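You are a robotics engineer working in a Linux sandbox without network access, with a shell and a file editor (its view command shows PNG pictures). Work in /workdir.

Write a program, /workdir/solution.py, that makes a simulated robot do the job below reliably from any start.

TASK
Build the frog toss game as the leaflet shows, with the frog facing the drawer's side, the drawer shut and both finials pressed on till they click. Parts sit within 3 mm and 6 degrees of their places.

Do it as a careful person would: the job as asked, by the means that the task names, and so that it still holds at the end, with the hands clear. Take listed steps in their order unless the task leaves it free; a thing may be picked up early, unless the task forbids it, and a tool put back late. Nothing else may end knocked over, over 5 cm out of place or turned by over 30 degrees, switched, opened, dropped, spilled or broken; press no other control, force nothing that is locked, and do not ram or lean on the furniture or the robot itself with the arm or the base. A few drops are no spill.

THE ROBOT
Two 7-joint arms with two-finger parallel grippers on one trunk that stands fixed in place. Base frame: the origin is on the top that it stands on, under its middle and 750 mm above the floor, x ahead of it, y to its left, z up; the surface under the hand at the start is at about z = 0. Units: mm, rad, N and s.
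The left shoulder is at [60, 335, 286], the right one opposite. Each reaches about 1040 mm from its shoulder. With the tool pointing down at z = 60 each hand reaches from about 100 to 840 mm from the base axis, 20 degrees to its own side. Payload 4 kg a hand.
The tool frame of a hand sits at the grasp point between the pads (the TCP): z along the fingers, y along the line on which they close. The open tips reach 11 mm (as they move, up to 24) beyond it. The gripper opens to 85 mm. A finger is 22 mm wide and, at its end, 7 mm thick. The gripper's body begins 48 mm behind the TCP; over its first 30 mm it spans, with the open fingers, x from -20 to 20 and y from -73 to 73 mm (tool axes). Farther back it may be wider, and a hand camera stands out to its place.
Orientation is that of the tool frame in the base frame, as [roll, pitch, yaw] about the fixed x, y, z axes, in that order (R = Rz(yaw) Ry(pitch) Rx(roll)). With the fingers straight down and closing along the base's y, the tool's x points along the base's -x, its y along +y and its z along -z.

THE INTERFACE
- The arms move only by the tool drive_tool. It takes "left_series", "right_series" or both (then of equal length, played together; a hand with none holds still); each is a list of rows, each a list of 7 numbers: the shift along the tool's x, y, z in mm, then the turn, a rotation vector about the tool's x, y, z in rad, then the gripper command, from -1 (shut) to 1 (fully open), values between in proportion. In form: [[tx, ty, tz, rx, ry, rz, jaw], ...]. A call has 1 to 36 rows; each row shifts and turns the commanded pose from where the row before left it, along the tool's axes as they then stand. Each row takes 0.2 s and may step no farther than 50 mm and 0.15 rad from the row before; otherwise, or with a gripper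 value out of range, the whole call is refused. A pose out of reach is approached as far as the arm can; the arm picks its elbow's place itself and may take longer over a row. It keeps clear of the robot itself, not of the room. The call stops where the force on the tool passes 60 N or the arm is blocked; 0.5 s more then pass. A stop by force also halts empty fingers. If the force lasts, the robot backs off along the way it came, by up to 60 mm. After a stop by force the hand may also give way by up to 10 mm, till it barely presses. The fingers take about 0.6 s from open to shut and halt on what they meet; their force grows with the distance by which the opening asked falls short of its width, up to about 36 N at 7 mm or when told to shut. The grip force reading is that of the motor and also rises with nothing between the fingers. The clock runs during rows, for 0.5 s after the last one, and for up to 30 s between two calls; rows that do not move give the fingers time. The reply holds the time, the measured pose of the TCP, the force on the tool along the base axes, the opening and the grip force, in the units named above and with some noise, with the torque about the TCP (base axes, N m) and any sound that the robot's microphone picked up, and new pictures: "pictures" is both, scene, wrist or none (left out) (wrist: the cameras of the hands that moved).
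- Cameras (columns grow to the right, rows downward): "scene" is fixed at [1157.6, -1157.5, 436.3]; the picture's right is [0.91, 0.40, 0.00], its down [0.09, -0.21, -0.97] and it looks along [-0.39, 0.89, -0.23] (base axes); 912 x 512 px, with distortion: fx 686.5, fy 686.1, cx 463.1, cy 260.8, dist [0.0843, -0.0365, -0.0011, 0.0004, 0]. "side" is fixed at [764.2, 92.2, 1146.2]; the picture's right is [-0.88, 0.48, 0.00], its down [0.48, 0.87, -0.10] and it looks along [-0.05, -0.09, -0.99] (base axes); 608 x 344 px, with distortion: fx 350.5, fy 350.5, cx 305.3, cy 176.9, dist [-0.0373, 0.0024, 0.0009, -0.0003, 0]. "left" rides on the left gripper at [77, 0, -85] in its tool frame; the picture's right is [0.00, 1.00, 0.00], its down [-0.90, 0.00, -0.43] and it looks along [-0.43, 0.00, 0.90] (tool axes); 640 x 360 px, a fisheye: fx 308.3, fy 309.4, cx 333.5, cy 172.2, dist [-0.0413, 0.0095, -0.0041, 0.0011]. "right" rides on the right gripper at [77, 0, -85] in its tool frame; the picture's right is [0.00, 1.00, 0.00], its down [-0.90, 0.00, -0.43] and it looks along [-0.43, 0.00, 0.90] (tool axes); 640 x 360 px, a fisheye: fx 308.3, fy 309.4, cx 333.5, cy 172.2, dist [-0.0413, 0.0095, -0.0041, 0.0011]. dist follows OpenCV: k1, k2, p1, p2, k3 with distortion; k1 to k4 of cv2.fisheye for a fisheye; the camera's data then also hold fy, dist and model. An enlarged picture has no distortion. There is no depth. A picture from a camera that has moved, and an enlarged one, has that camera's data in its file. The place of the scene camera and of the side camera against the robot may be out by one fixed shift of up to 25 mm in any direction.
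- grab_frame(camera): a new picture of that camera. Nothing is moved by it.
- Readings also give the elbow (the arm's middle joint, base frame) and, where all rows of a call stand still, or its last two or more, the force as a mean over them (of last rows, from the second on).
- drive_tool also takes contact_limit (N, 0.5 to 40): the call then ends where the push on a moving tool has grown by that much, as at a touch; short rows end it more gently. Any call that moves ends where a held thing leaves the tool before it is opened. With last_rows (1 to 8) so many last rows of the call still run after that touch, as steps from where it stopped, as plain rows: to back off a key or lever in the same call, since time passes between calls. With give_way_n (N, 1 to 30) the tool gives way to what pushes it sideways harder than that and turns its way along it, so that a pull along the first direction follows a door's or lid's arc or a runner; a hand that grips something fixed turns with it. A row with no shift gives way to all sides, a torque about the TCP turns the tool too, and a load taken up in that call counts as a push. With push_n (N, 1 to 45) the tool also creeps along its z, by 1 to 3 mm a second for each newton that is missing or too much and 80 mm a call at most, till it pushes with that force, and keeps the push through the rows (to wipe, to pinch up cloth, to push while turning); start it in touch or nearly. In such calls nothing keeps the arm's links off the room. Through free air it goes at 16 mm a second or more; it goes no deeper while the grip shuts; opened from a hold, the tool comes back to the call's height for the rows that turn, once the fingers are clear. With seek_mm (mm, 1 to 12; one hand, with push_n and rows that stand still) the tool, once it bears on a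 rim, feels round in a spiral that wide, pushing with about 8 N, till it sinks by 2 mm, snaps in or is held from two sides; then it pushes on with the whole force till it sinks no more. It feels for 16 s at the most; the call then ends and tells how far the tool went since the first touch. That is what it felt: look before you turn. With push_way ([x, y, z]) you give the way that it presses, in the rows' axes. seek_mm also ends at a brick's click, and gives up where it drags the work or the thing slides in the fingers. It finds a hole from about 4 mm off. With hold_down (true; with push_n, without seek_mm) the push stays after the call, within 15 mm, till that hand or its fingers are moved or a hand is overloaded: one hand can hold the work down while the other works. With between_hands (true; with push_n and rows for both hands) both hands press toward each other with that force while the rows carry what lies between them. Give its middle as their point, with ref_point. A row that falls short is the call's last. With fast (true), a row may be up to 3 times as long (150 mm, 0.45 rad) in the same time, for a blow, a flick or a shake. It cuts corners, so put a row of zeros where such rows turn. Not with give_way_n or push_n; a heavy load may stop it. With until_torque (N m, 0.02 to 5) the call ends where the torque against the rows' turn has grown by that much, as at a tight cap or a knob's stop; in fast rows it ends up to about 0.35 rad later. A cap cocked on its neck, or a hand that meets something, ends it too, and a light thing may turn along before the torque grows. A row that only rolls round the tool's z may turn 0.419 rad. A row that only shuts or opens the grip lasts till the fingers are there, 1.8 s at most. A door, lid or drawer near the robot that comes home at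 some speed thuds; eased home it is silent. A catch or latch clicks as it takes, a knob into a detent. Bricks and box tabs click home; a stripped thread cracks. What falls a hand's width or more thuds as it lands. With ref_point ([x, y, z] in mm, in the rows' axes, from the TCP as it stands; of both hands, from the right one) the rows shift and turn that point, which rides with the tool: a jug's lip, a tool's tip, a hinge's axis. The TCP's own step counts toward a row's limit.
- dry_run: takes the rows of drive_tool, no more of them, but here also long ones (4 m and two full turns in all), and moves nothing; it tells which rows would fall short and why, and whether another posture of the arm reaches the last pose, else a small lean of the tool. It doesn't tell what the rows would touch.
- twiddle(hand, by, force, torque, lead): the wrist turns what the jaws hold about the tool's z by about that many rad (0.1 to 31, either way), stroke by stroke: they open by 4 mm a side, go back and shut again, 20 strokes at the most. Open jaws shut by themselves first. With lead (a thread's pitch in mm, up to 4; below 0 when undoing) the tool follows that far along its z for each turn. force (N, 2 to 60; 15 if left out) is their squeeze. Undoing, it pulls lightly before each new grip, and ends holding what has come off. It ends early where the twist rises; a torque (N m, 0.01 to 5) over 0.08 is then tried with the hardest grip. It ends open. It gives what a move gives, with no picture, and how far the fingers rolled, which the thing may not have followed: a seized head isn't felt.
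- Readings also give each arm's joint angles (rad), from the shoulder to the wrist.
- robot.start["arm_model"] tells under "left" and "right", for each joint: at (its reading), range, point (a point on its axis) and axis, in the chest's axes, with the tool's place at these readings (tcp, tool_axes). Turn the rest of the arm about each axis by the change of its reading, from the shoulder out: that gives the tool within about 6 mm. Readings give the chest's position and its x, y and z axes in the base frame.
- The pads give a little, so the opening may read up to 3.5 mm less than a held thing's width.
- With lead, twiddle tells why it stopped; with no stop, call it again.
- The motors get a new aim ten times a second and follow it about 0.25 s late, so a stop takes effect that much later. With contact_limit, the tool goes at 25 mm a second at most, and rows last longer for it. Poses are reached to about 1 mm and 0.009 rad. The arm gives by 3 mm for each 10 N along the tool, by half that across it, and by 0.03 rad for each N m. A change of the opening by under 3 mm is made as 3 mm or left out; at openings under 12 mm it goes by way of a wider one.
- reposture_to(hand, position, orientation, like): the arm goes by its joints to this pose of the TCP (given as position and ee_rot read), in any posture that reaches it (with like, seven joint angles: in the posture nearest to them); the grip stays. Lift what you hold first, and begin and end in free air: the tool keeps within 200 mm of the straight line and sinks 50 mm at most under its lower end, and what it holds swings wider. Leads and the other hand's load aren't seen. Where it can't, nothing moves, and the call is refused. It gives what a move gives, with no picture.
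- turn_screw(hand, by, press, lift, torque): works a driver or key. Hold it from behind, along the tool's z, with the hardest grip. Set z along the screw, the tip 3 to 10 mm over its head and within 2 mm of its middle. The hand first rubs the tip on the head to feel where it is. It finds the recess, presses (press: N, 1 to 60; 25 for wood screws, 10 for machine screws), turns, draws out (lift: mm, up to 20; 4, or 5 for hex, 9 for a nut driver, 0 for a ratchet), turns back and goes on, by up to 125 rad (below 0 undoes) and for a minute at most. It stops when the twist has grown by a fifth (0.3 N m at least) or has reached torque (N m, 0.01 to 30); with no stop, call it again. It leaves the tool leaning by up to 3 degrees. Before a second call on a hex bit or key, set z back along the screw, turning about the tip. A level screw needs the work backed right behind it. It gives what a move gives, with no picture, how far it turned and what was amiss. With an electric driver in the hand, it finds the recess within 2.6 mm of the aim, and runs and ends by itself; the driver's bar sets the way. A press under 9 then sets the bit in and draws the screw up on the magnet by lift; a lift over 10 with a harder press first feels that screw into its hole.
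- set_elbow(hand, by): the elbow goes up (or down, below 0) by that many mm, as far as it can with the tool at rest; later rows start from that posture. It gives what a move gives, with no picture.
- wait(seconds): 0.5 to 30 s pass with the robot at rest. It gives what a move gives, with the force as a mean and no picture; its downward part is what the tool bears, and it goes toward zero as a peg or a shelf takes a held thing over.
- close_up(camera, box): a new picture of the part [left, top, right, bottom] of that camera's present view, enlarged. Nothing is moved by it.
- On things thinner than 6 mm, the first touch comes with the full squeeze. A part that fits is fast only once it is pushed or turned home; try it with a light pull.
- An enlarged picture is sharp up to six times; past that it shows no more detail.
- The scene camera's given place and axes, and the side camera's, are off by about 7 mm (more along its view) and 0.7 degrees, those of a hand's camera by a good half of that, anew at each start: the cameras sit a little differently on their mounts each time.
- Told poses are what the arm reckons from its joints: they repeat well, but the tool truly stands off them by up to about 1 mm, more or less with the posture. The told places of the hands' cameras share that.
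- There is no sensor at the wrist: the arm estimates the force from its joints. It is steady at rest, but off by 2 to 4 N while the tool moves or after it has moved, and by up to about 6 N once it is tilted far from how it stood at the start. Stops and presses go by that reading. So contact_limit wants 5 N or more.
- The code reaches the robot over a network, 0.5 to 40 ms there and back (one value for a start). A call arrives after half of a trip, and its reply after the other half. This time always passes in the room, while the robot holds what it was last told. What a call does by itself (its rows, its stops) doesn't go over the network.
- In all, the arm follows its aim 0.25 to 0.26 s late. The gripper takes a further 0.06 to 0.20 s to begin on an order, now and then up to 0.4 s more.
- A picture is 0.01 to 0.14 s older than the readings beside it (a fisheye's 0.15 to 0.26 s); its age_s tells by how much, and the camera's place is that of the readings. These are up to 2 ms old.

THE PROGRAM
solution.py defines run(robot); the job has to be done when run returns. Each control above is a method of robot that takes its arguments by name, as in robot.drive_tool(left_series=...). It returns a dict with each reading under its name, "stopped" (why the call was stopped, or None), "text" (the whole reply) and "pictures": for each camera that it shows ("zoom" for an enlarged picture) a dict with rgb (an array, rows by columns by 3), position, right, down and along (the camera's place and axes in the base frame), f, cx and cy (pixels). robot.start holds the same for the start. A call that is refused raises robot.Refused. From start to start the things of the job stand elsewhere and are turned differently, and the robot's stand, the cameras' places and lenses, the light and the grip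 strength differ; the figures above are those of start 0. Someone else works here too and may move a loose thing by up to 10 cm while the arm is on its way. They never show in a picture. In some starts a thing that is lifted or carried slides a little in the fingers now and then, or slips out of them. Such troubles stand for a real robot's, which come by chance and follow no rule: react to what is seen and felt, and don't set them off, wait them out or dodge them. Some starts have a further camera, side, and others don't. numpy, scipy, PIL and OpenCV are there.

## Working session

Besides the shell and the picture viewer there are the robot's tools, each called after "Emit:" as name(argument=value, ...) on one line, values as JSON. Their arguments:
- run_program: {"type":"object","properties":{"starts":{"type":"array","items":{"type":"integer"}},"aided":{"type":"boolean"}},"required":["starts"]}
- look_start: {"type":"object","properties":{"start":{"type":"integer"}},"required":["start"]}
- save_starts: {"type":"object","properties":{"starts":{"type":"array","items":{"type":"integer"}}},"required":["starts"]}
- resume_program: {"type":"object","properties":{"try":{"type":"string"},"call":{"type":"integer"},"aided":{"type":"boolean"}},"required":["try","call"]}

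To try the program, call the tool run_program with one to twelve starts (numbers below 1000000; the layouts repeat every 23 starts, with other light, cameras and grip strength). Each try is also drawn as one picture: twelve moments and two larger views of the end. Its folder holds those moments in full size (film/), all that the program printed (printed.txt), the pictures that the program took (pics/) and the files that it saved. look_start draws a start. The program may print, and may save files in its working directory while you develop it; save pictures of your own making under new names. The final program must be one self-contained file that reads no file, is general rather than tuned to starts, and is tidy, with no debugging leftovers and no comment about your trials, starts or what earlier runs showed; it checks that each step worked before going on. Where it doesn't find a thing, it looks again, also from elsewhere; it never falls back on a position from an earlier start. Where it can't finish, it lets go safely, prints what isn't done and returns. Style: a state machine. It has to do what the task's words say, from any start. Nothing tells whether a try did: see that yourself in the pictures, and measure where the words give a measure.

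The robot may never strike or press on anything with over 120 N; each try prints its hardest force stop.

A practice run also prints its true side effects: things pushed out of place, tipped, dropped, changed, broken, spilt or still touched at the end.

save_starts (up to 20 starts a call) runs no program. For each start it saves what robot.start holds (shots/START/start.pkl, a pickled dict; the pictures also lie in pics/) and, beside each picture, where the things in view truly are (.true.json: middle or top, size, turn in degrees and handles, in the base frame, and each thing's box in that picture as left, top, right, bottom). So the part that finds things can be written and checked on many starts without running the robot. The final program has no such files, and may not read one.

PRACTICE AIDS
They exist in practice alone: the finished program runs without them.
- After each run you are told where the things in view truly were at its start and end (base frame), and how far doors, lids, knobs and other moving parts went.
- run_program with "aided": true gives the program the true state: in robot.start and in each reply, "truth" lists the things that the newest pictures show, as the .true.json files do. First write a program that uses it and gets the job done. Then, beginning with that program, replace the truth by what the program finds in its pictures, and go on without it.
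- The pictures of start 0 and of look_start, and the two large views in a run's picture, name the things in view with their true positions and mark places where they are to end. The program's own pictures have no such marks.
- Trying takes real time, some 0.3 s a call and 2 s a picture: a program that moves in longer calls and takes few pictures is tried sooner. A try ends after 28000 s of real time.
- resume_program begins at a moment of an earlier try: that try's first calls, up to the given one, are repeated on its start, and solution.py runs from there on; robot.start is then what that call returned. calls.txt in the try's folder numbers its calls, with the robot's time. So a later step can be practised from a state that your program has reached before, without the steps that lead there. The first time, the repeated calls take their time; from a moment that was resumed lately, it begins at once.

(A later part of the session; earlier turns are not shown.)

```bash
cd /workdir; python3 -c "
import json,glob,pickle
rows={}
for i in range(23):
    s=pickle.load(open(f'shots/{i}/start.pkl','rb'))
    d={}
    for f in sorted(glob.glob(f'shots/{i}/pics/*.true.json')):
        for t in json.load(open(f))['things']:
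            d[(t['name'],tuple(t['centre']))]=t
    for k,t in sorted(d.items()):
        rows.setdefault(t['name'],[]).append((i,[int(v) for v in t['centre']],int(t['yaw']),t['tilt'],tuple(t['size'])))
    print(i,list(s['pictures']),len(d),s['pictures']['left']['f'],s['pictures']['left']['rgb'].shape,s['pictures']['left']['model'])
for n,r in rows.items():
    print(n,set(x[4] for x in r))
    if n in('front rail','side fence'): continue
    print('  '+'; '.join(f'{x[0]}:{x[1][0]},{x[1][1]},{x[1][2]} y{x[2]}'+(f' t{x[3]}' if x[3] else '') for x in r))
"
```

```text
0 ['scene', 'right', 'left', 'side'] 16 308.3 (360, 640, 3) fisheye
1 ['scene', 'right', 'left', 'side'] 16 308.3 (360, 640, 3) fisheye
2 ['scene', 'right', 'left', 'side'] 16 308.3 (360, 640, 3) fisheye
3 ['scene', 'right', 'left', 'side'] 16 308.3 (360, 640, 3) fisheye
4 ['scene', 'right', 'left', 'side'] 16 308.3 (360, 640, 3) fisheye
5 ['scene', 'right', 'left', 'side'] 16 308.3 (360, 640, 3) fisheye
6 ['scene', 'right', 'left', 'side'] 16 308.3 (360, 640, 3) fisheye
7 ['scene', 'right', 'left', 'side'] 16 308.3 (360, 640, 3) fisheye
8 ['scene', 'right', 'left', 'side'] 16 308.3 (360, 640, 3) fisheye
9 ['scene', 'right', 'left', 'side'] 16 308.3 (360, 640, 3) fisheye
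10 ['scene', 'right', 'left', 'side'] 16 308.3 (360, 640, 3) fisheye
11 ['scene', 'right', 'left', 'side'] 16 308.3 (360, 640, 3) fisheye
12 ['scene', 'right', 'left', 'side'] 16 308.3 (360, 640, 3) fisheye
13 ['scene', 'right', 'left', 'side'] 16 308.3 (360, 640, 3) fisheye
14 ['scene', 'right', 'left', 'side'] 16 308.3 (360, 640, 3) fisheye
15 ['scene', 'right', 'left', 'side'] 16 308.3 (360, 640, 3) fisheye
16 ['scene', 'right', 'left', 'side'] 16 308.3 (360, 640, 3) fisheye
17 ['scene', 'right', 'left', 'side'] 16 308.3 (360, 640, 3) fisheye
18 ['scene', 'right', 'left', 'side'] 16 308.3 (360, 640, 3) fisheye
19 ['scene', 'right', 'left', 'side'] 16 308.3 (360, 640, 3) fisheye
20 ['scene', 'right', 'left', 'side'] 16 308.3 (360, 640, 3) fisheye
21 ['scene', 'right', 'left', 'side'] 16 308.3 (360, 640, 3) fisheye
22 ['scene', 'right', 'left', 'side'] 16 308.3 (360, 640, 3) fisheye
back board {(221.0, 6.0, 106.0)}
  0:610,455,61 y180; 1:577,404,61 y175; 2:552,420,61 y180; 3:586,444,61 y177; 4:521,433,61 y178; 5:591,304,61 y-175; 6:572,404,61 y-179; 7:586,410,61 y177; 8:601,425,61 y-171; 9:641,480,61 y170; 10:539,370,61 y-177; 11:606,415,61 y-177; 12:560,405,61 y180; 13:541,446,61 y-177; 14:633,433,61 y160; 15:222,318,61 y-137; 16:548,382,61 y171; 17:578,436,61 y177; 18:592,399,61 y-176; 19:585,415,61 y178; 20:612,453,61 y-179; 21:552,405,61 y176; 22:563,356,61 y177
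brass bridge {(51.0, 12.0, 46.0)}
  0:686,-226,31 y155; 0:728,-381,27 y-81 t11; 1:587,-375,31 y-30; 1:688,-274,23 y98; 2:635,-332,31 y-67; 2:644,-415,27 y133 t11; 3:672,-254,34 y90; 3:693,-393,27 y66 t11; 4:665,-397,27 y-63 t11; 4:685,-281,27 y-117 t11; 5:660,-463,31 y-11; 5:666,-405,34 y88; 6:696,-417,22 y-152 t77; 6:713,-306,31 y-58; 7:674,-377,31 y79; 7:731,-325,23 y-105; 8:629,-413,31 y80; 8:635,-330,31 y-80; 9:705,-312,21 y7 t92; 9:740,-351,27 y127 t11; 10:641,-433,31 y119; 10:664,-319,31 y-121; 11:740,-376,27 y-121 t11; 11:745,-283,27 y-38 t11; 12:529,-180,31 y-7; 12:681,-343,27 y130 t11; 13:633,-365,27 y134 t11; 13:644,-203,31 y157; 14:627,-335,31 y159; 14:726,-444,23 y-121; 15:605,-132,27 y76 t11; 15:795,-96,27 y77 t11; 16:595,-402,31 y-91; 16:656,-494,27 y108 t11; 17:627,-267,34 y92; 17:631,-392,27 y-147 t11; 18:681,-399,14 y77 t90; 18:713,-259,10 y-36 t96; 19:646,-420,27 y-87 t11; 19:720,-352,27 y-2 t11; 20:638,-303,31 y-156; 20:715,-343,27 y-10 t11; 21:599,-254,24 y9 t54; 21:630,-369,27 y-176 t11; 22:647,-347,27 y137 t11; 22:659,-415,27 y166 t11
brass frog {(46.0, 58.0, 58.0)}
  0:683,-173,40 y88; 1:633,-225,40 y90; 2:631,-196,37 y17; 3:749,-180,30 y-27 t35; 4:559,-139,37 y-59; 5:741,-357,30 y-113 t24; 6:767,-219,30 y33 t35; 7:708,-188,38 y-27 t5; 8:729,-226,28 y58 t24; 9:757,-171,30 y149 t35; 10:605,-240,38 y96 t6; 11:743,-184,29 y92; 12:705,-212,30 y-123 t24; 13:691,-143,29 y177; 14:714,-302,37 y-8; 15:718,-92,40 y136; 16:610,-227,36 y-137 t24; 17:704,-219,30 y-38 t35; 18:604,-218,38 y77 t6; 19:761,-244,17 y-89 t137; 20:662,-103,27 y176 t76; 21:526,-183,38 y28 t41; 22:572,-276,40 y101
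finial {(24.0, 24.0, 24.0)}
  0:597,-396,12 y-4 t82; 0:611,-301,20 y88; 1:665,-335,20 y41; 1:677,-446,12 y-18; 2:586,-432,20 y-162; 2:634,-281,20 y85; 3:598,-397,12 y107; 3:715,-244,20 y-104; 4:565,-305,20 y90; 4:577,-398,12 y-157; 5:599,-448,20 y88; 5:642,-546,12 y179; 6:503,-484,13 y-162 t143; 6:706,-358,20 y11; 7:563,-428,12 y-2 t85; 7:603,-325,20 y89; 8:736,-347,13 y33 t143; 8:738,-398,12 y-149 t180; 9:581,-111,15 y133 t23; 9:615,-305,20 y90; 10:550,-405,20 y86; 10:592,-451,20 y-17; 11:594,-448,12 y-39; 11:673,-268,20 y103; 12:564,-359,20 y88; 12:585,-453,12 y4 t85; 13:590,-148,20 y-4; 13:605,-312,20 y-11; 14:625,-418,20 y8; 14:714,-215,20 y-22; 15:763,-216,20 y-116; 15:847,-159,20 y79; 16:562,-456,20 y90; 16:691,-325,12 y114; 17:576,-386,20 y-102; 17:661,-297,20 y90; 18:638,-446,20 y173 t1; 18:689,-319,20 y-151; 19:566,-456,11 y-176 t83; 19:591,-354,20 y92; 20:470,-166,20 y-178; 20:610,-366,20 y88; 21:603,-227,20 y41; 21:651,-448,12 y-177 t85; 22:553,-209,11 y-162 t83; 22:593,-360,20 y20
frog game cabinet {(260.0, 190.0, 96.0)}
  0:558,54,48 y105; 1:457,-11,48 y148; 2:461,22,48 y10; 3:597,57,48 y-14; 4:553,59,48 y177; 5:562,-90,48 y-13; 6:554,12,48 y16; 7:539,14,48 y-22; 8:606,-8,48 y-26; 9:599,52,48 y-13; 10:460,-47,48 y-165; 11:536,-17,48 y86; 12:422,62,48 y2; 13:443,41,48 y-169; 14:597,-8,48 y79; 15:431,-54,48 y15; 16:429,-40,48 y79; 17:496,56,48 y-163; 18:565,12,48 y8; 19:579,13,48 y-96; 20:485,51,48 y167; 21:474,4,48 y-179; 22:597,-45,48 y83
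front rail {(221.0, 6.0, 30.0)}
paddle wheel {(52.0, 32.0, 32.0)}
  0:613,-221,30 y88 t15; 1:564,-275,30 y90 t15; 2:529,-271,30 y88 t15; 3:607,-219,30 y90 t15; 4:564,-225,30 y90 t15; 5:602,-368,30 y88 t15; 6:614,-276,30 y90 t15; 7:604,-245,30 y89 t15; 8:587,-273,30 y89 t15; 9:614,-225,30 y90 t15; 10:555,-325,30 y86 t15; 11:614,-275,30 y90 t15; 12:565,-279,30 y88 t15; 13:564,-213,30 y92 t15; 14:605,-280,30 y87 t15; 15:706,-176,30 y136 t15; 16:562,-321,30 y90 t15; 17:561,-234,30 y92 t15; 18:578,-312,30 y96 t15; 19:588,-275,30 y92 t15; 20:614,-231,30 y88 t15; 21:509,-287,30 y101 t15; 22:514,-338,30 y101 t15
short post {(22.0, 22.0, 60.0)}
  0:510,260,40 y90; 0:515,301,38 y5; 1:427,305,38 y135; 1:560,119,11 y52 t90; 2:441,352,38 y83; 2:480,284,38 y-78; 3:470,282,38 y-175; 3:581,476,30 y-52; 4:356,345,38 y-76; 4:480,466,30 y90; 5:489,78,38 y-103; 5:656,67,30 y176; 6:475,319,38 y120; 6:549,243,38 y156; 7:446,375,38 y-24; 7:671,435,30 y166; 8:483,198,38 y154; 8:563,232,38 y120; 9:467,207,30 y115; 9:540,357,38 y-156; 10:420,246,38 y12; 10:468,294,38 y-147; 11:465,320,38 y-90; 11:615,172,30 y-37; 12:397,234,19 y-113 t90; 12:592,165,30 y-115; 13:452,321,38 y-44; 13:484,272,38 y-89; 14:437,343,38 y174; 14:521,299,38 y-148; 15:213,125,38 y-135; 15:305,171,38 y88; 16:386,305,38 y-38; 16:479,196,40 y81; 17:450,369,38 y65; 17:577,271,23 y140 t90; 18:464,296,38 y-142; 18:671,164,30 y-96; 19:445,321,38 y3; 19:538,222,40 y88; 20:461,231,38 y-157; 20:573,172,11 y-151 t90; 21:408,348,38 y-94; 21:611,434,30 y76; 22:419,143,38 y81; 22:553,384,30 y-92
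side fence {(151.0, 6.0, 100.0)}
tall post {(22.0, 22.0, 133.0)}
  0:635,260,77 y90; 0:700,260,77 y90; 1:584,208,77 y85; 1:649,202,77 y85; 2:575,225,77 y90; 2:640,224,77 y90; 3:601,247,77 y87; 3:666,244,77 y87; 4:540,238,77 y88; 4:605,236,77 y88; 5:633,112,77 y95; 5:697,117,77 y95; 6:599,209,77 y91; 6:664,210,77 y91; 7:601,214,77 y87; 7:666,210,77 y87; 8:656,236,77 y99; 8:721,246,77 y99; 9:633,284,77 y80; 9:697,273,77 y80; 10:574,177,77 y93; 10:639,180,77 y93; 11:640,221,77 y93; 11:705,224,77 y93; 12:585,210,77 y90; 12:650,210,77 y90; 13:575,252,77 y93; 13:640,255,77 y93; 14:591,241,77 y70; 14:652,219,77 y70; 15:373,192,77 y133; 15:420,236,77 y133; 16:544,186,77 y81; 16:608,176,77 y81; 17:593,240,77 y87; 17:657,236,77 y87; 18:630,207,77 y94; 18:695,211,77 y94; 19:603,220,77 y88; 19:668,217,77 y88; 20:638,258,77 y91; 20:703,258,77 y91; 21:563,209,77 y86; 21:628,204,77 y86; 22:579,160,77 y87; 22:644,157,77 y87
token drawer {(210.0, 183.0, 44.0)}
  0:502,-247,30 y88; 1:454,-305,30 y90; 2:418,-297,30 y88; 3:497,-248,30 y90; 4:411,-204,30 y86; 5:491,-394,30 y88; 6:504,-305,30 y90; 7:493,-273,30 y89; 8:477,-302,30 y89; 9:504,-255,30 y90; 10:385,-391,30 y-13; 11:504,-305,30 y90; 12:455,-305,30 y88; 13:455,-247,30 y92; 14:494,-304,30 y87; 15:640,-328,30 y142; 16:424,-364,30 y90; 17:452,-267,30 y92; 18:472,-354,30 y96; 19:479,-308,30 y92; 20:485,-309,30 y87; 21:407,-337,30 y101; 22:412,-389,30 y101
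```

Emit:
look_start(start=5)

```text
clock: 0.0
left_position: [449.0, 101.3, 292.2]
left_ee_rot: [3.142, 0.002, 3.142]
left_ft_force: [0.2, -0.1, -0.1]
left_torque: [0.02, 0.02, 0.01]
left_gripper_width: 85.1
left_gripper_force: 0.1
left_joint angles: [0.183, 0.405, -0.517, 1.456, 0.201, 1.333, 2.429]
left_elbow: [220.9, 306.2, 673.9]
right_position: [370.7, -273.0, 339.2]
right_ee_rot: [3.14, 0.002, 3.138]
right_ft_force: [0.0, 0.1, -0.3]
right_torque: [0.0, 0.0, 0.01]
right_gripper_width: 85.1
right_gripper_force: 0.1
right_joint angles: [2.046, -0.531, 1.267, 1.768, 0.504, 1.55, 2.306]
right_elbow: [163.0, -510.0, 652.0]
chest position: [0.1, 0.0, 285.8]
chest axes: [[1.0, -0.0002, 0.0], [0.0002, 1.0, 0.0], [0.0, 0.0, 1.0]]
pictures: runs/003_start5/pics/000_scene.png, runs/003_start5/pics/000_right.png, runs/003_start5/pics/000_left.png, runs/003_start5/pics/000_side.png
```

```bash
cd /workdir; mkdir -p dev view; cat > solution.py <<'E'
import numpy as np
def run(robot):
    r=robot.close_up(camera='scene',box=[215,160,415,330])
    print(r['text']); print({k:(v.shape if hasattr(v,'shape') else v) for k,v in r['pictures']['zoom'].items()})
    robot.close_up(camera='scene',box=[220,290,480,440])
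    robot.close_up(camera='scene',box=[430,210,590,310])
    robot.close_up(camera='scene',box=[360,255,500,350])
    robot.close_up(camera='side',box=[400,40,520,210])
    robot.close_up(camera='side',box=[290,110,420,230])
    r=robot.close_up(camera='left',box=[100,0,460,80])
    print(r['text']); print({k:(v.shape if hasattr(v,'shape') else v) for k,v in r['pictures']['zoom'].items()})
    robot.close_up(camera='right',box=[160,180,360,310])
    robot.close_up(camera='left',box=[360,130,560,330])
    robot.close_up(camera='left',box=[140,90,360,280])
    print([m for m in dir(robot) if not m.startswith('_')])
E
```

```text
(no output)
```

Emit:
run_program(starts=[0], aided=true)

```text
start 0: the program ran to its end; ended at 0 s after 10 calls; force stops 0; side effects: none; picture: runs/004_start0/film.png
truly, at the start (base frame, mm): frog game cabinet middle [558.0, 54.0, 48.0], turned 105.0 degrees; short post middle [510.0, 260.0, 40.0], turned 90.0 degrees; short post middle [515.0, 301.0, 38.0], turned 5.0 degrees; tall post middle [635.0, 260.0, 77.0], turned 90.0 degrees; tall post middle [700.0, 260.0, 77.0], turned 90.0 degrees; back board middle [610.0, 455.0, 61.0], turned 180.0 degrees; front rail middle [610.0, 413.0, 23.0], turned 180.0 degrees; side fence middle [645.0, 371.0, 58.0], turned 180.0 degrees; side fence middle [645.0, 329.0, 58.0], turned 180.0 degrees; brass bridge middle [728.0, -381.0, 27.0], turned -81.0 degrees; brass bridge middle [686.0, -226.0, 31.0], turned 155.0 degrees; brass frog middle [683.0, -173.0, 40.0], turned 88.0 degrees; paddle wheel middle [613.0, -221.0, 30.0], turned 88.0 degrees; token drawer middle [502.0, -247.0, 30.0], turned 88.0 degrees; finial middle [597.0, -396.0, 12.0], turned -4.0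 degrees; finial middle [611.0, -301.0, 20.0], turned 88.0 degrees
truly, at the end (base frame, mm): frog game cabinet middle [558.0, 54.0, 48.0], turned 105.0 degrees; short post middle [510.0, 260.0, 40.0], turned 90.0 degrees; short post middle [515.0, 301.0, 38.0], turned 5.0 degrees; tall post middle [635.0, 260.0, 77.0], turned 90.0 degrees; tall post middle [700.0, 260.0, 77.0], turned 90.0 degrees; back board middle [610.0, 455.0, 61.0], turned 180.0 degrees; front rail middle [610.0, 413.0, 23.0], turned 180.0 degrees; side fence middle [645.0, 371.0, 58.0], turned 180.0 degrees; side fence middle [645.0, 329.0, 58.0], turned 180.0 degrees; brass bridge middle [728.0, -381.0, 27.0], turned -81.0 degrees; brass bridge middle [686.0, -226.0, 31.0], turned 155.0 degrees; brass frog middle [683.0, -173.0, 40.0], turned 88.0 degrees; paddle wheel middle [613.0, -221.0, 30.0], turned 88.0 degrees; token drawer middle [502.0, -247.0, 30.0], turned 88.0 degrees; finial middle [597.0, -396.0, 12.0], turned -4.0 degrees; finial middle [611.0, -301.0, 20.0], turned 88.0 degrees
3.03 times; it has an f, cx and cy of its own
{'position': (3,), 'right': (3,), 'down': (3,), 'along': (3,), 'f': 2077.3, 'cx': 900.2, 'cy': 304.3, 'age_s': 0.11, 'rgb': (514, 912, 3)}
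1.23 times; it has an f, cx and cy of its own
{'position': (3,), 'right': (3,), 'down': (3,), 'along': (3,), 'f': 379.8, 'cx': 448.3, 'cy': 543.8, 'age_s': 0.251, 'rgb': (640, 640, 3)}
['Refused', 'start']
```

```bash
cd /workdir; ls -R runs/004_start0; cat runs/004_start0/calls.txt; cat runs/004_start0/printed.txt
```

```text
runs/004_start0:
calls.txt
film
film.png
pics
printed.txt
solution.py

runs/004_start0/film:
00_0s.png
01_0s.png
02_0s.png
03_0s.png
04_0s.png
05_0s.png
06_0s.png
07_0s.png
08_0s.png
09_0s.png
10_0s.png
11_0s.png

runs/004_start0/pics:
000_left.json
000_left.png
000_right.json
000_right.png
000_scene.json
000_scene.png
000_side.json
000_side.png
001_zoom.json
001_zoom.png
002_zoom.json
002_zoom.png
003_zoom.json
003_zoom.png
004_zoom.json
004_zoom.png
005_zoom.json
005_zoom.png
006_zoom.json
006_zoom.png
007_zoom.json
007_zoom.png
008_zoom.json
008_zoom.png
009_zoom.json
009_zoom.png
010_zoom.json
010_zoom.png
1 0.1 s close_up
2 0.1 s close_up
3 0.1 s close_up
4 0.2 s close_up
5 0.2 s close_up
6 0.3 s close_up
7 0.3 s close_up
8 0.3 s close_up
9 0.4 s close_up
10 0.4 s close_up
3.03 times; it has an f, cx and cy of its own
{'position': (3,), 'right': (3,), 'down': (3,), 'along': (3,), 'f': 2077.3, 'cx': 900.2, 'cy': 304.3, 'age_s': 0.11, 'rgb': (514, 912, 3)}
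1.23 times; it has an f, cx and cy of its own
{'position': (3,), 'right': (3,), 'down': (3,), 'along': (3,), 'f': 379.8, 'cx': 448.3, 'cy': 543.8, 'age_s': 0.251, 'rgb': (640, 640, 3)}
['Refused', 'start']
```

View /workdir/runs/004_start0/film.png

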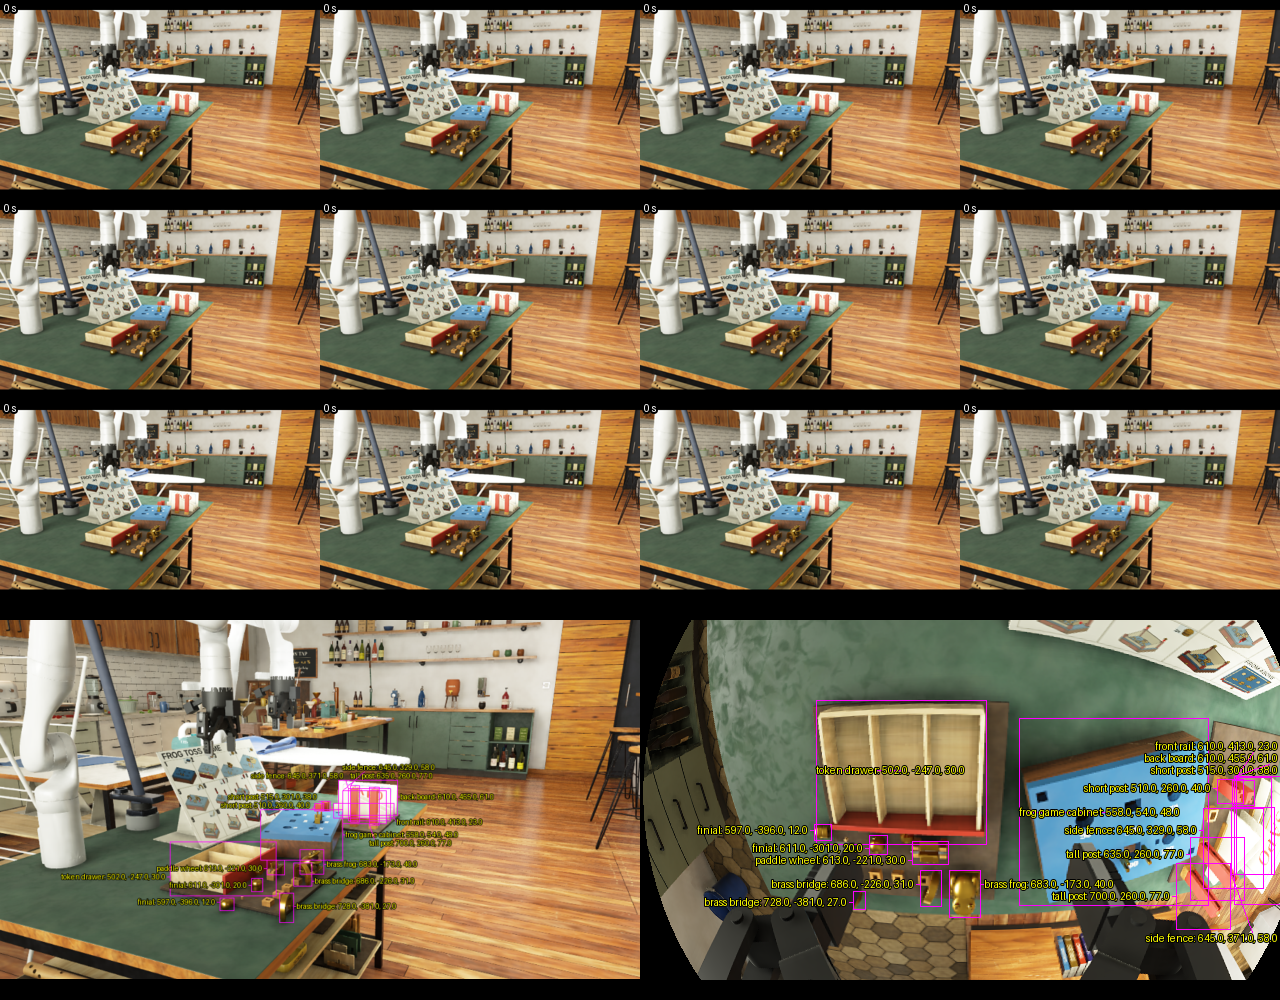

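View /workdir/runs/004_start0/pics/001_zoom.png

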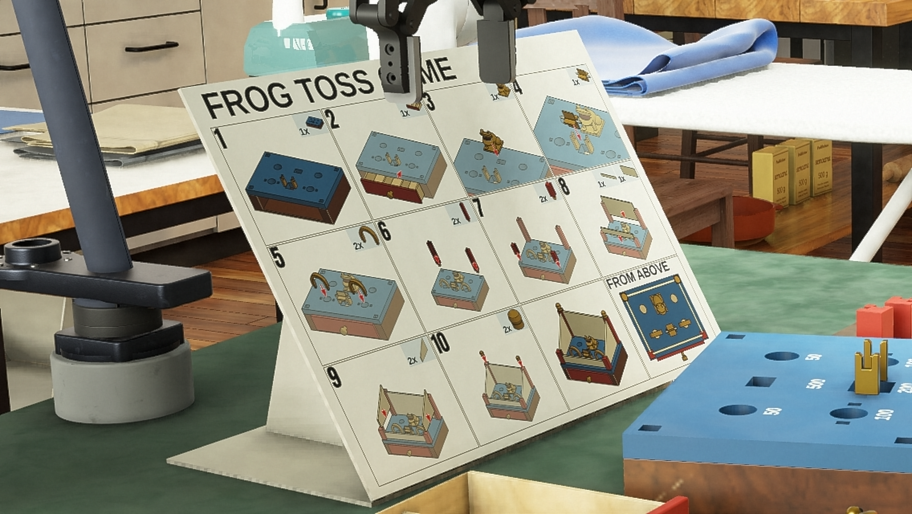

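View /workdir/runs/004_start0/pics/002_zoom.png

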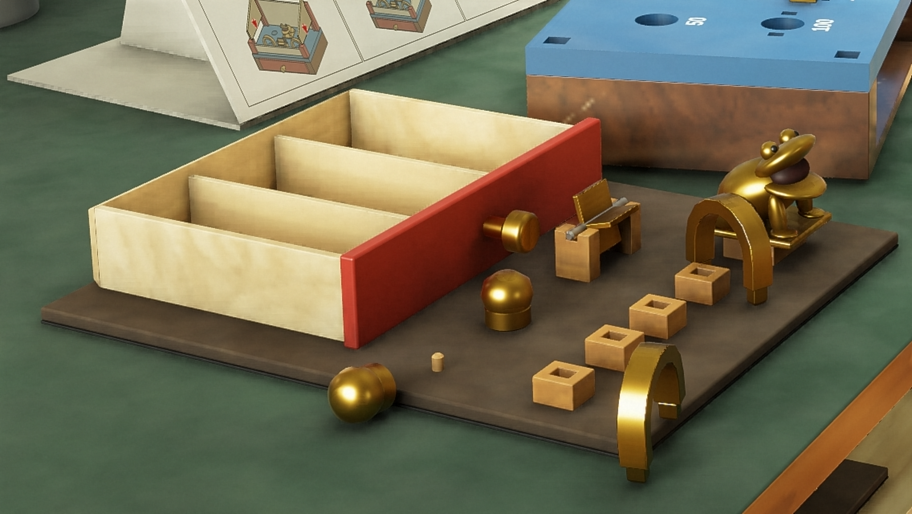

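View /workdir/runs/004_start0/pics/006_zoom.png

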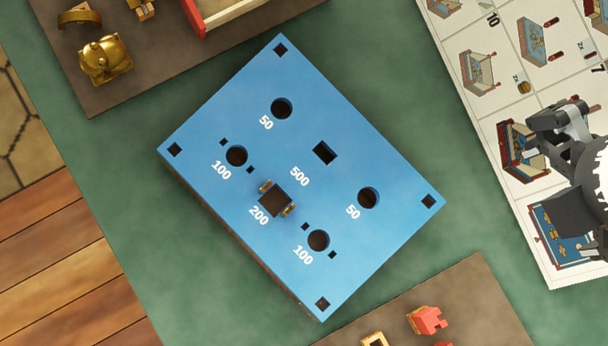

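View /workdir/runs/004_start0/pics/008_zoom.png

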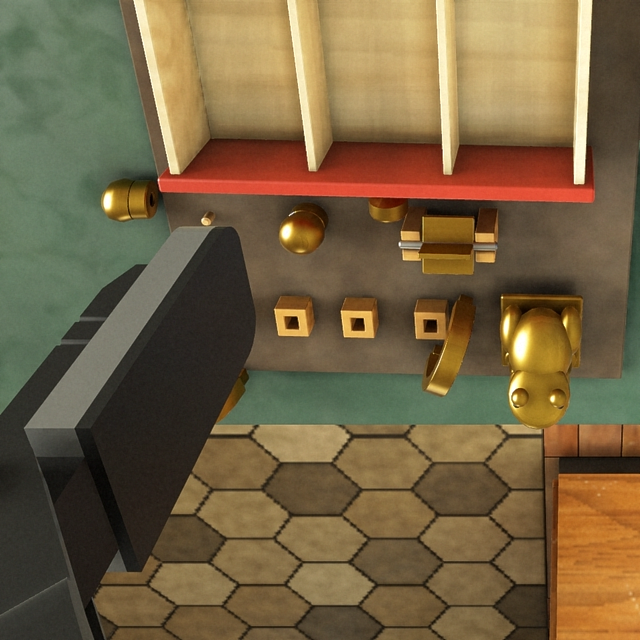

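View /workdir/runs/004_start0/pics/009_zoom.png

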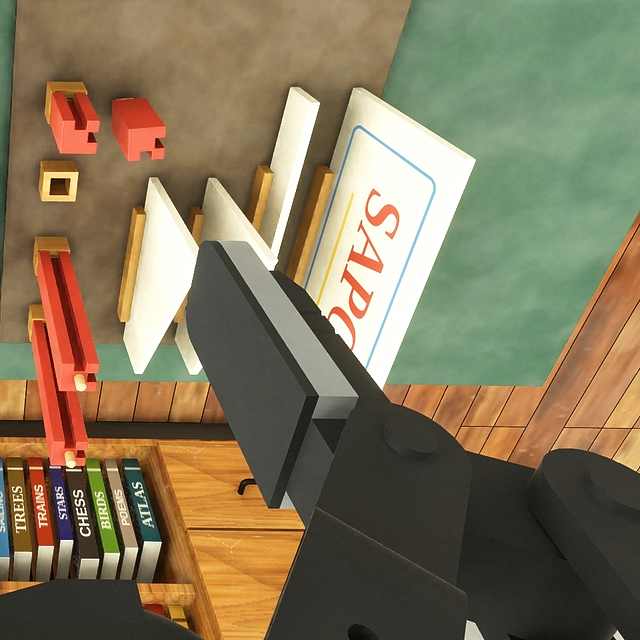

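```bash
cd /workdir; cat > dev/lib0.py <<'E'
import numpy as np, cv2, time
from scipy.spatial.transform import Rotation as Rot
np.set_printoptions(precision=2,suppress=True,linewidth=160)
def unit(v):
    v=np.asarray(v,float); return v/np.linalg.norm(v)
def rz(a): return Rot.from_euler('z',a).as_matrix()
def rv(v): return Rot.from_rotvec(v).as_matrix()
DOWN=np.diag([-1.,1,-1])
def down(yaw=0): return rz(yaw)@DOWN
class Hand:
    def __init__(s,robot,side):
        s.robot=robot; s.side=side; s.take(robot.start); s.jaw=1.0
    def take(s,r):
        s.r=r
        s.p=np.array(r[s.side+'_position'],float); s.R=Rot.from_euler('xyz',r[s.side+'_ee_rot']).as_matrix()
        s.f=np.array(r[s.side+'_ft_force']); s.w=r[s.side+'_gripper_width']; s.q=np.array(r[s.side+'_joint angles'])
    def rows(s,p,R,step=40,turn=0.14,jaw=None,p0=None,R0=None):
        p0=s.p if p0 is None else p0; R0=s.R if R0 is None else R0
        if jaw is not None: s.jaw=jaw
        w=Rot.from_matrix(R0.T@R).as_rotvec(); d=np.asarray(p,float)-p0
        n=max(1,int(np.ceil(max(np.linalg.norm(d)/step,np.linalg.norm(w)/turn))))
        return [list(((R0@rv(w*i/n)).T@d)/n)+list(w/n)+[s.jaw] for i in range(n)]
    def drive(s,rows,**k):
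        r=s.robot.drive_tool(**{s.side+'_series':[[float(x) for x in q] for q in rows]},**k); s.take(r); return r
    def go(s,p,R=None,step=40,jaw=None,**k):
        R=s.R if R is None else R
        rows=s.rows(p,R,step,jaw=jaw)
        while rows:
            r=s.drive(rows[:36],**k); rows=rows[36:]
        print(s.side,'go',np.array(p),'->',s.p,'rot err',np.degrees(Rot.from_matrix(s.R.T@R).magnitude()).round(2),'q',s.q,r['stopped'])
        return r
def project(c,P):
    P=np.atleast_2d(P)-c['position']
    X=np.stack([P@c['right'],P@c['down'],P@c['along']],-1)
    m=c.get('model'); fy=c.get('fy',c['f'])
    if m=='fisheye':
        r=np.hypot(X[:,0],X[:,1])+1e-9; t=np.arctan2(r,X[:,2]); k=c['dist']
        d=t*(1+k[0]*t**2+k[1]*t**4+k[2]*t**6+k[3]*t**8)/r
        x,y=X[:,0]*d,X[:,1]*d
    else:
        x,y=X[:,0]/X[:,2],X[:,1]/X[:,2]
        if m=='radial':
            k=c['dist']; r2=x*x+y*y; g=1+k[0]*r2+k[1]*r2**2+k[4]*r2**3
            x,y=x*g+2*k[2]*x*y+k[3]*(r2+2*x*x),y*g+k[2]*(r2+2*y*y)+2*k[3]*x*y
    return np.stack([c['cx']+c['f']*x,c['cy']+fy*y],-1)
E
cat > dev/t1.py <<'E'
def run(robot):
    import os
    print(os.getcwd(), os.listdir('.'), os.cpu_count())
    L=Hand(robot,'left'); R=Hand(robot,'right')
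    R.go([400,-400,400])
    L.go([420,60,400],down(0))
    # tilt so that the camera looks back at the leaflet
    Rt=rv([0,np.radians(55),0])@down(0)
    L.go([430,30,300],Rt)
    r=robot.grab_frame(camera='left')
    print(r['text'])
    for y in (60,170):
      for x in (170,280,390):
        robot.close_up(camera='left',box=[x,y,x+130,y+130])
E
cat dev/lib0.py dev/t1.py > solution.py
```

```text
(no output)
```

Emit:
run_program(starts=[0], aided=true)

```text
start 0: the program ran to its end; ended at 6 s after 10 calls; force stops 0; side effects: none; picture: runs/005_start0/film.png
truly, at the start (base frame, mm): frog game cabinet middle [558.0, 54.0, 48.0], turned 105.0 degrees; short post middle [510.0, 260.0, 40.0], turned 90.0 degrees; short post middle [515.0, 301.0, 38.0], turned 5.0 degrees; tall post middle [635.0, 260.0, 77.0], turned 90.0 degrees; tall post middle [700.0, 260.0, 77.0], turned 90.0 degrees; back board middle [610.0, 455.0, 61.0], turned 180.0 degrees; front rail middle [610.0, 413.0, 23.0], turned 180.0 degrees; side fence middle [645.0, 371.0, 58.0], turned 180.0 degrees; side fence middle [645.0, 329.0, 58.0], turned 180.0 degrees; brass bridge middle [728.0, -381.0, 27.0], turned -81.0 degrees; brass bridge middle [686.0, -226.0, 31.0], turned 155.0 degrees; brass frog middle [683.0, -173.0, 40.0], turned 88.0 degrees; paddle wheel middle [613.0, -221.0, 30.0], turned 88.0 degrees; token drawer middle [502.0, -247.0, 30.0], turned 88.0 degrees; finial middle [597.0, -396.0, 12.0], turned -4.0 degrees; finial middle [611.0, -301.0, 20.0], turned 88.0 degrees
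truly, at the end (base frame, mm): frog game cabinet middle [558.0, 54.0, 48.0], turned 105.0 degrees; short post middle [510.0, 260.0, 40.0], turned 90.0 degrees; short post middle [515.0, 301.0, 38.0], turned 5.0 degrees; tall post middle [635.0, 260.0, 77.0], turned 90.0 degrees; tall post middle [700.0, 260.0, 77.0], turned 90.0 degrees; back board middle [610.0, 455.0, 61.0], turned 180.0 degrees; front rail middle [610.0, 413.0, 23.0], turned 180.0 degrees; side fence middle [645.0, 371.0, 58.0], turned 180.0 degrees; side fence middle [645.0, 329.0, 58.0], turned 180.0 degrees; brass bridge middle [728.0, -381.0, 27.0], turned -81.0 degrees; brass bridge middle [686.0, -226.0, 31.0], turned 155.0 degrees; brass frog middle [683.0, -173.0, 40.0], turned 88.0 degrees; paddle wheel middle [613.0, -221.0, 30.0], turned 88.0 degrees; token drawer middle [502.0, -247.0, 30.0], turned 88.0 degrees; finial middle [597.0, -396.0, 12.0], turned -4.0 degrees; finial middle [611.0, -301.0, 20.0], turned 88.0 degrees
/workdir/runs/005_start0 ['.link', 'solution.py', 'printed.txt', 'pics'] 2
right go [ 400 -400  400] -> [ 400.2 -399.6  400.2] rot err 0.0 q [-1.2   0.27 -1.31  1.45  0.26  1.62  3.06] None
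left go [420  60 400] -> [419.5  59.5 400.3] rot err 0.17 q [ 0.35  0.37 -0.49  1.14  0.17  1.67  2.36] None
left go [430  30 300] -> [425.4  43.6 343.4] rot err 24.0 q [ 0.3   0.8  -0.58  0.78  0.03  2.05  2.34] None
taken
```

```bash
cd /workdir; cat > dev/sheet.py <<'E'
import sys,cv2,numpy as np,glob
def sheet(files,out,cols=3,w=420,label=True):
    ims=[]
    for f in files:
        im=cv2.imread(f) if isinstance(f,str) else f
        im=cv2.resize(im,(w,int(im.shape[0]*w/im.shape[1])),interpolation=cv2.INTER_AREA)
        if label and isinstance(f,str): cv2.putText(im,f.split('/')[-1][:-4],(3,14),0,0.45,(255,0,255),1)
        ims.append(im)
    rows=[]
    for i in range(0,len(ims),cols):
        r=ims[i:i+cols]; h=max(x.shape[0] for x in r)
        r=[np.pad(x,((0,h-x.shape[0]),(0,0),(0,0))) for x in r]+[np.zeros((h,w,3),np.uint8)]*(cols-len(r))
        rows.append(np.hstack(r))
    cv2.imwrite(out,np.vstack(rows))
if __name__=='__main__':
    sheet(sys.argv[4:],sys.argv[1],int(sys.argv[2]),int(sys.argv[3]))
E
ls runs/005_start0/pics; python3 dev/sheet.py view/a.png 3 400 runs/005_start0/pics/00[4-9]*.png runs/005_start0/pics/01*.png
```

```text
000_left.json
000_left.png
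000_right.json
000_right.png
000_scene.json
000_scene.png
000_side.json
000_side.png
005_left.json
005_left.png
006_zoom.json
006_zoom.png
007_zoom.json
007_zoom.png
008_zoom.json
008_zoom.png
009_zoom.json
009_zoom.png
010_zoom.json
010_zoom.png
011_zoom.json
011_zoom.png
```

View /workdir/view/a.png

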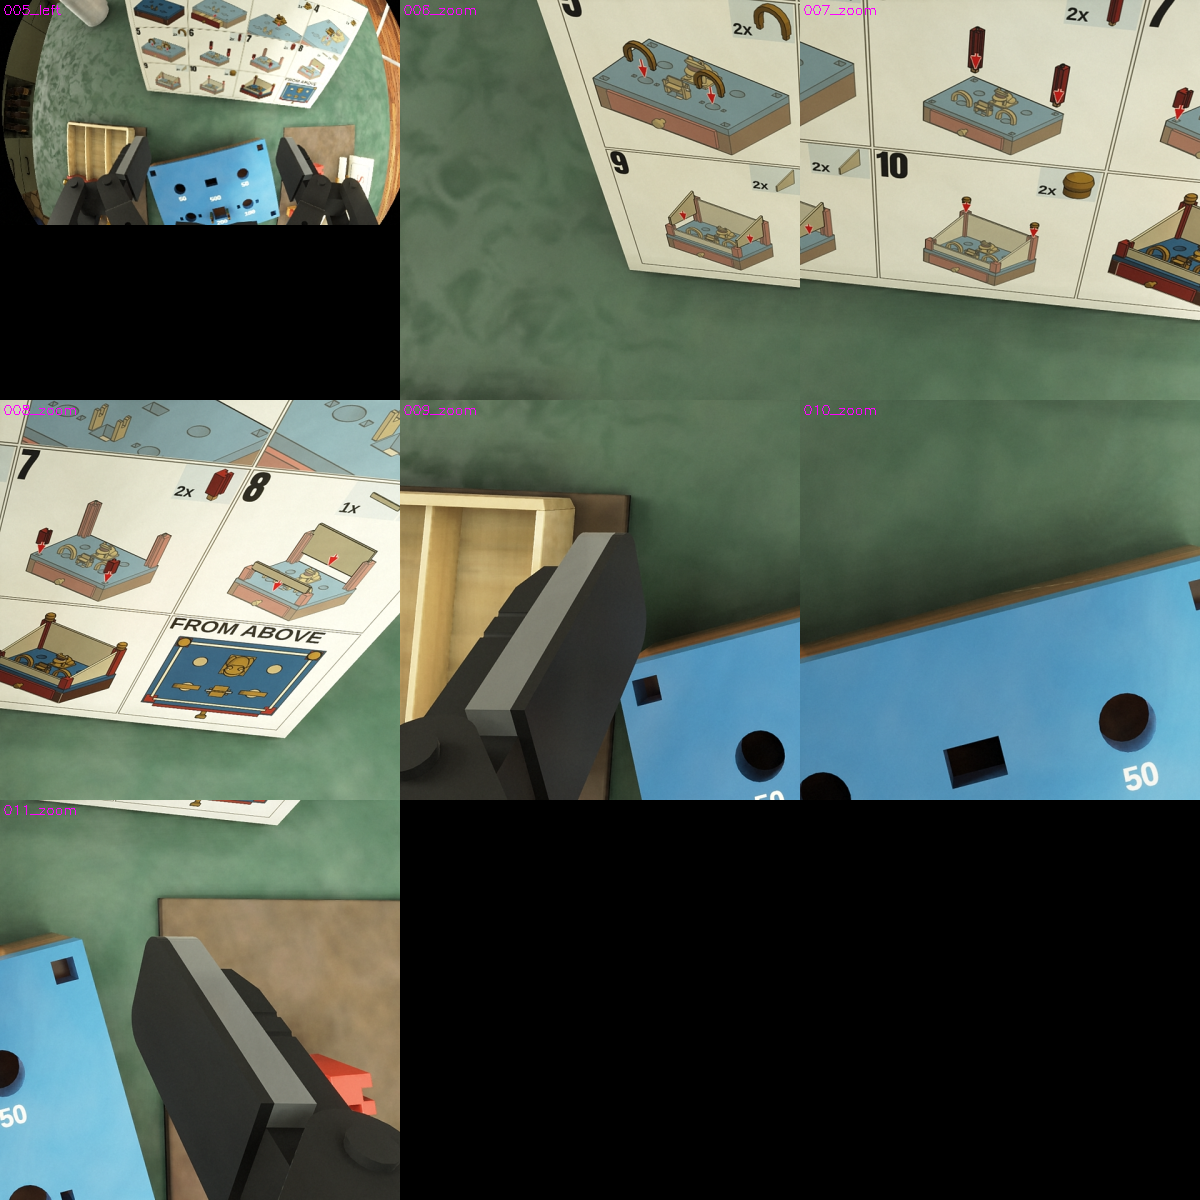

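```bash
cd /workdir; cat > dev/t1.py <<'E'
def run(robot):
    L=Hand(robot,'left'); R=Hand(robot,'right')
    R.go([400,-400,400])
    L.go([420,60,400],down(1.5))
    L.go([420,60,400],down(3.14))
    Rt=rv([0,np.radians(15),0])@down(3.14)
    L.go([400,20,330],Rt)
    r=robot.grab_frame(camera='left')
    for y in (5,85,165):
      for x in (190,290,390):
        robot.close_up(camera='left',box=[x,y,x+110,y+100])
E
cat dev/lib0.py dev/t1.py > solution.py
```

```text
(no output)
```

Emit:
run_program(starts=[0])

```text
start 0: the program ran to its end; ended at 10 s after 14 calls; force stops 0; side effects: none; picture: runs/006_start0/film.png
truly, at the start (base frame, mm): frog game cabinet middle [558.0, 54.0, 48.0], turned 105.0 degrees; short post middle [510.0, 260.0, 40.0], turned 90.0 degrees; short post middle [515.0, 301.0, 38.0], turned 5.0 degrees; tall post middle [635.0, 260.0, 77.0], turned 90.0 degrees; tall post middle [700.0, 260.0, 77.0], turned 90.0 degrees; back board middle [610.0, 455.0, 61.0], turned 180.0 degrees; front rail middle [610.0, 413.0, 23.0], turned 180.0 degrees; side fence middle [645.0, 371.0, 58.0], turned 180.0 degrees; side fence middle [645.0, 329.0, 58.0], turned 180.0 degrees; brass bridge middle [728.0, -381.0, 27.0], turned -81.0 degrees; brass bridge middle [686.0, -226.0, 31.0], turned 155.0 degrees; brass frog middle [683.0, -173.0, 40.0], turned 88.0 degrees; paddle wheel middle [613.0, -221.0, 30.0], turned 88.0 degrees; token drawer middle [502.0, -247.0, 30.0], turned 88.0 degrees; finial middle [597.0, -396.0, 12.0], turned -4.0 degrees; finial middle [611.0, -301.0, 20.0], turned 88.0 degrees
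truly, at the end (base frame, mm): frog game cabinet middle [558.0, 54.0, 48.0], turned 105.0 degrees; short post middle [510.0, 260.0, 40.0], turned 90.0 degrees; short post middle [515.0, 301.0, 38.0], turned 5.0 degrees; tall post middle [635.0, 260.0, 77.0], turned 90.0 degrees; tall post middle [700.0, 260.0, 77.0], turned 90.0 degrees; back board middle [610.0, 455.0, 61.0], turned 180.0 degrees; front rail middle [610.0, 413.0, 23.0], turned 180.0 degrees; side fence middle [645.0, 371.0, 58.0], turned 180.0 degrees; side fence middle [645.0, 329.0, 58.0], turned 180.0 degrees; brass bridge middle [728.0, -381.0, 27.0], turned -81.0 degrees; brass bridge middle [686.0, -226.0, 31.0], turned 155.0 degrees; brass frog middle [683.0, -173.0, 40.0], turned 88.0 degrees; paddle wheel middle [613.0, -221.0, 30.0], turned 88.0 degrees; token drawer middle [502.0, -247.0, 30.0], turned 88.0 degrees; finial middle [597.0, -396.0, 12.0], turned -4.0 degrees; finial middle [611.0, -301.0, 20.0], turned 88.0 degrees
right go [ 400 -400  400] -> [ 400.2 -399.6  400.2] rot err 0.0 q [-1.2   0.27 -1.31  1.45  0.26  1.62  3.06] None
left go [420  60 400] -> [420.   60.  400.3] rot err 0.15 q [ 0.48  0.34 -0.25  1.15  0.09  1.66  0.93] None
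left go [420  60 400] -> [419.3  60.3 400.5] rot err 0.26 q [ 0.66  0.33  0.03  1.16 -0.01  1.66 -0.63] None
left go [400  20 330] -> [400.4  20.2 330.5] rot err 0.24 q [ 0.63  0.52 -0.01  1.12 -0.15  1.71 -0.64] None
```

```bash
cd /workdir; d=$(ls -d runs/*|tail -1); ls $d/pics | grep png; python3 dev/sheet.py view/a.png 4 350 $(ls $d/pics/*.png | grep -v 000_)
```

```text
000_left.png
000_right.png
000_scene.png
000_side.png
006_left.png
007_zoom.png
008_zoom.png
009_zoom.png
010_zoom.png
011_zoom.png
012_zoom.png
013_zoom.png
014_zoom.png
015_zoom.png
```

View /workdir/view/a.png

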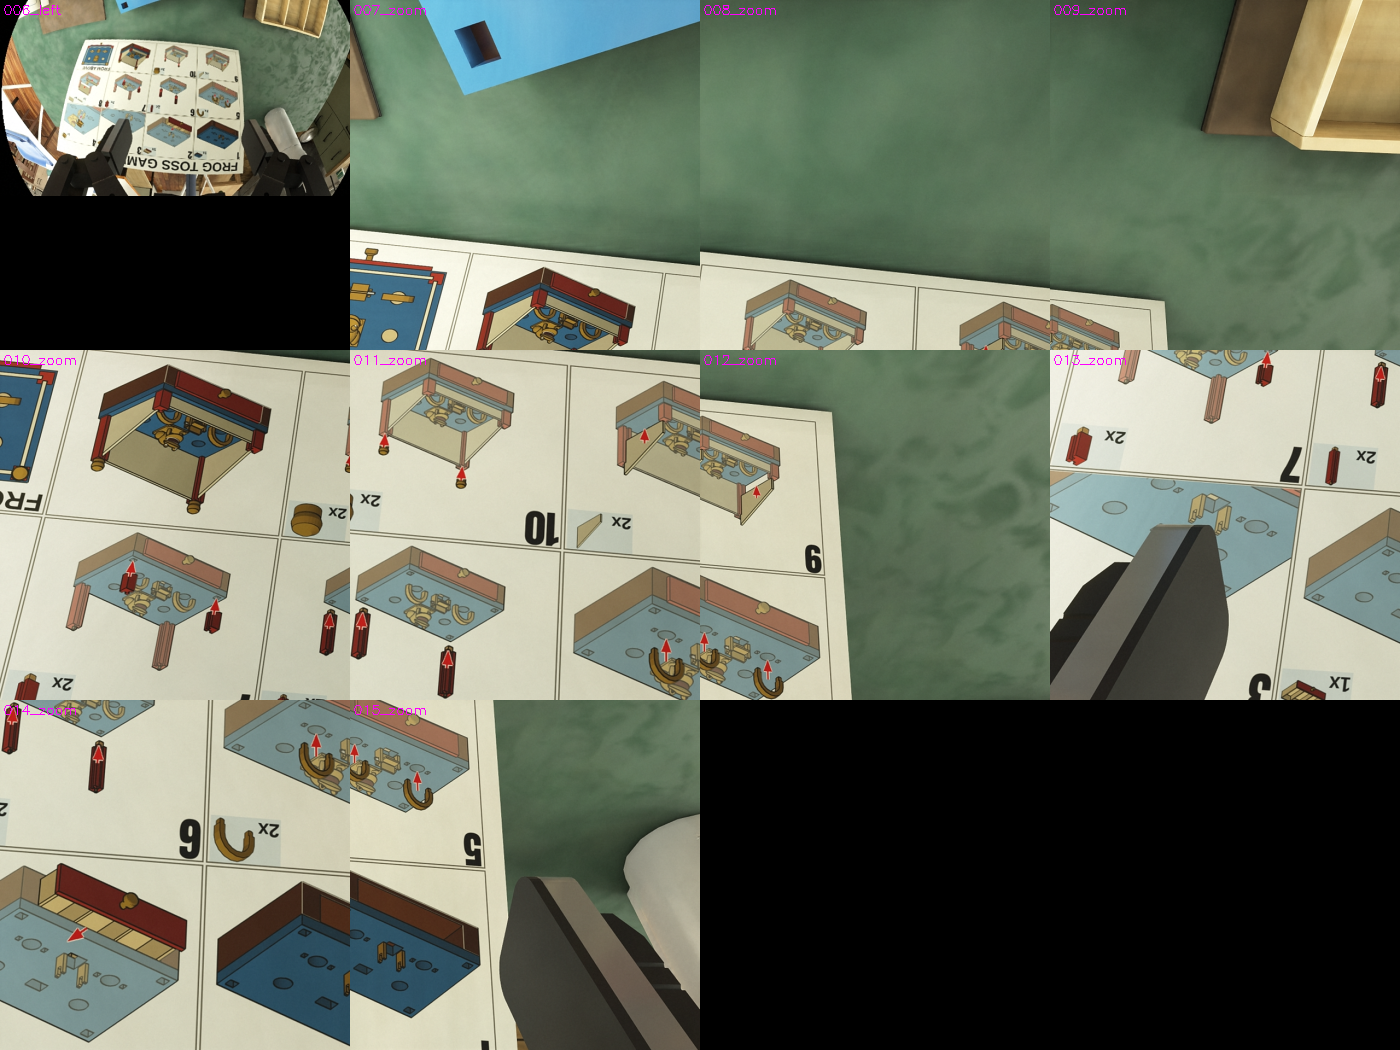

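```bash
cd /workdir; cat > dev/t1.py <<'E'
def run(robot):
    L=Hand(robot,'left'); R=Hand(robot,'right')
    print(robot.start['truth'][:3])
    R.go([400,-400,400])
    L.go([420,60,400],down(1.5))
    L.go([420,60,400],down(3.14))
    Rt=rv([0,np.radians(28),0])@down(3.14)
    L.go([370,10,350],Rt)
    r=robot.grab_frame(camera='left')
    for y in (5,80,155):
      for x in (165,245,325,405):
        robot.close_up(camera='left',box=[x,y,x+95,y+95])
E
cat dev/lib0.py dev/t1.py > solution.py
cat > dev/io_.py <<'E'
import json,glob,cv2,numpy as np,sys
sys.path.insert(0,'/workdir/dev')
from lib0 import *
def load(f):
    f=f.replace('.png','').replace('.json','')
    c=json.load(open(f+'.json'))
    for k in ('position','right','down','along','dist'):
        if k in c: c[k]=np.array(c[k],float)
    c['rgb']=cv2.imread(f+'.png')[...,::-1].copy(); c['name']=f
    return c
def last(): return sorted(glob.glob('/workdir/runs/*'))[-1]
E
```

```text
(no output)
```

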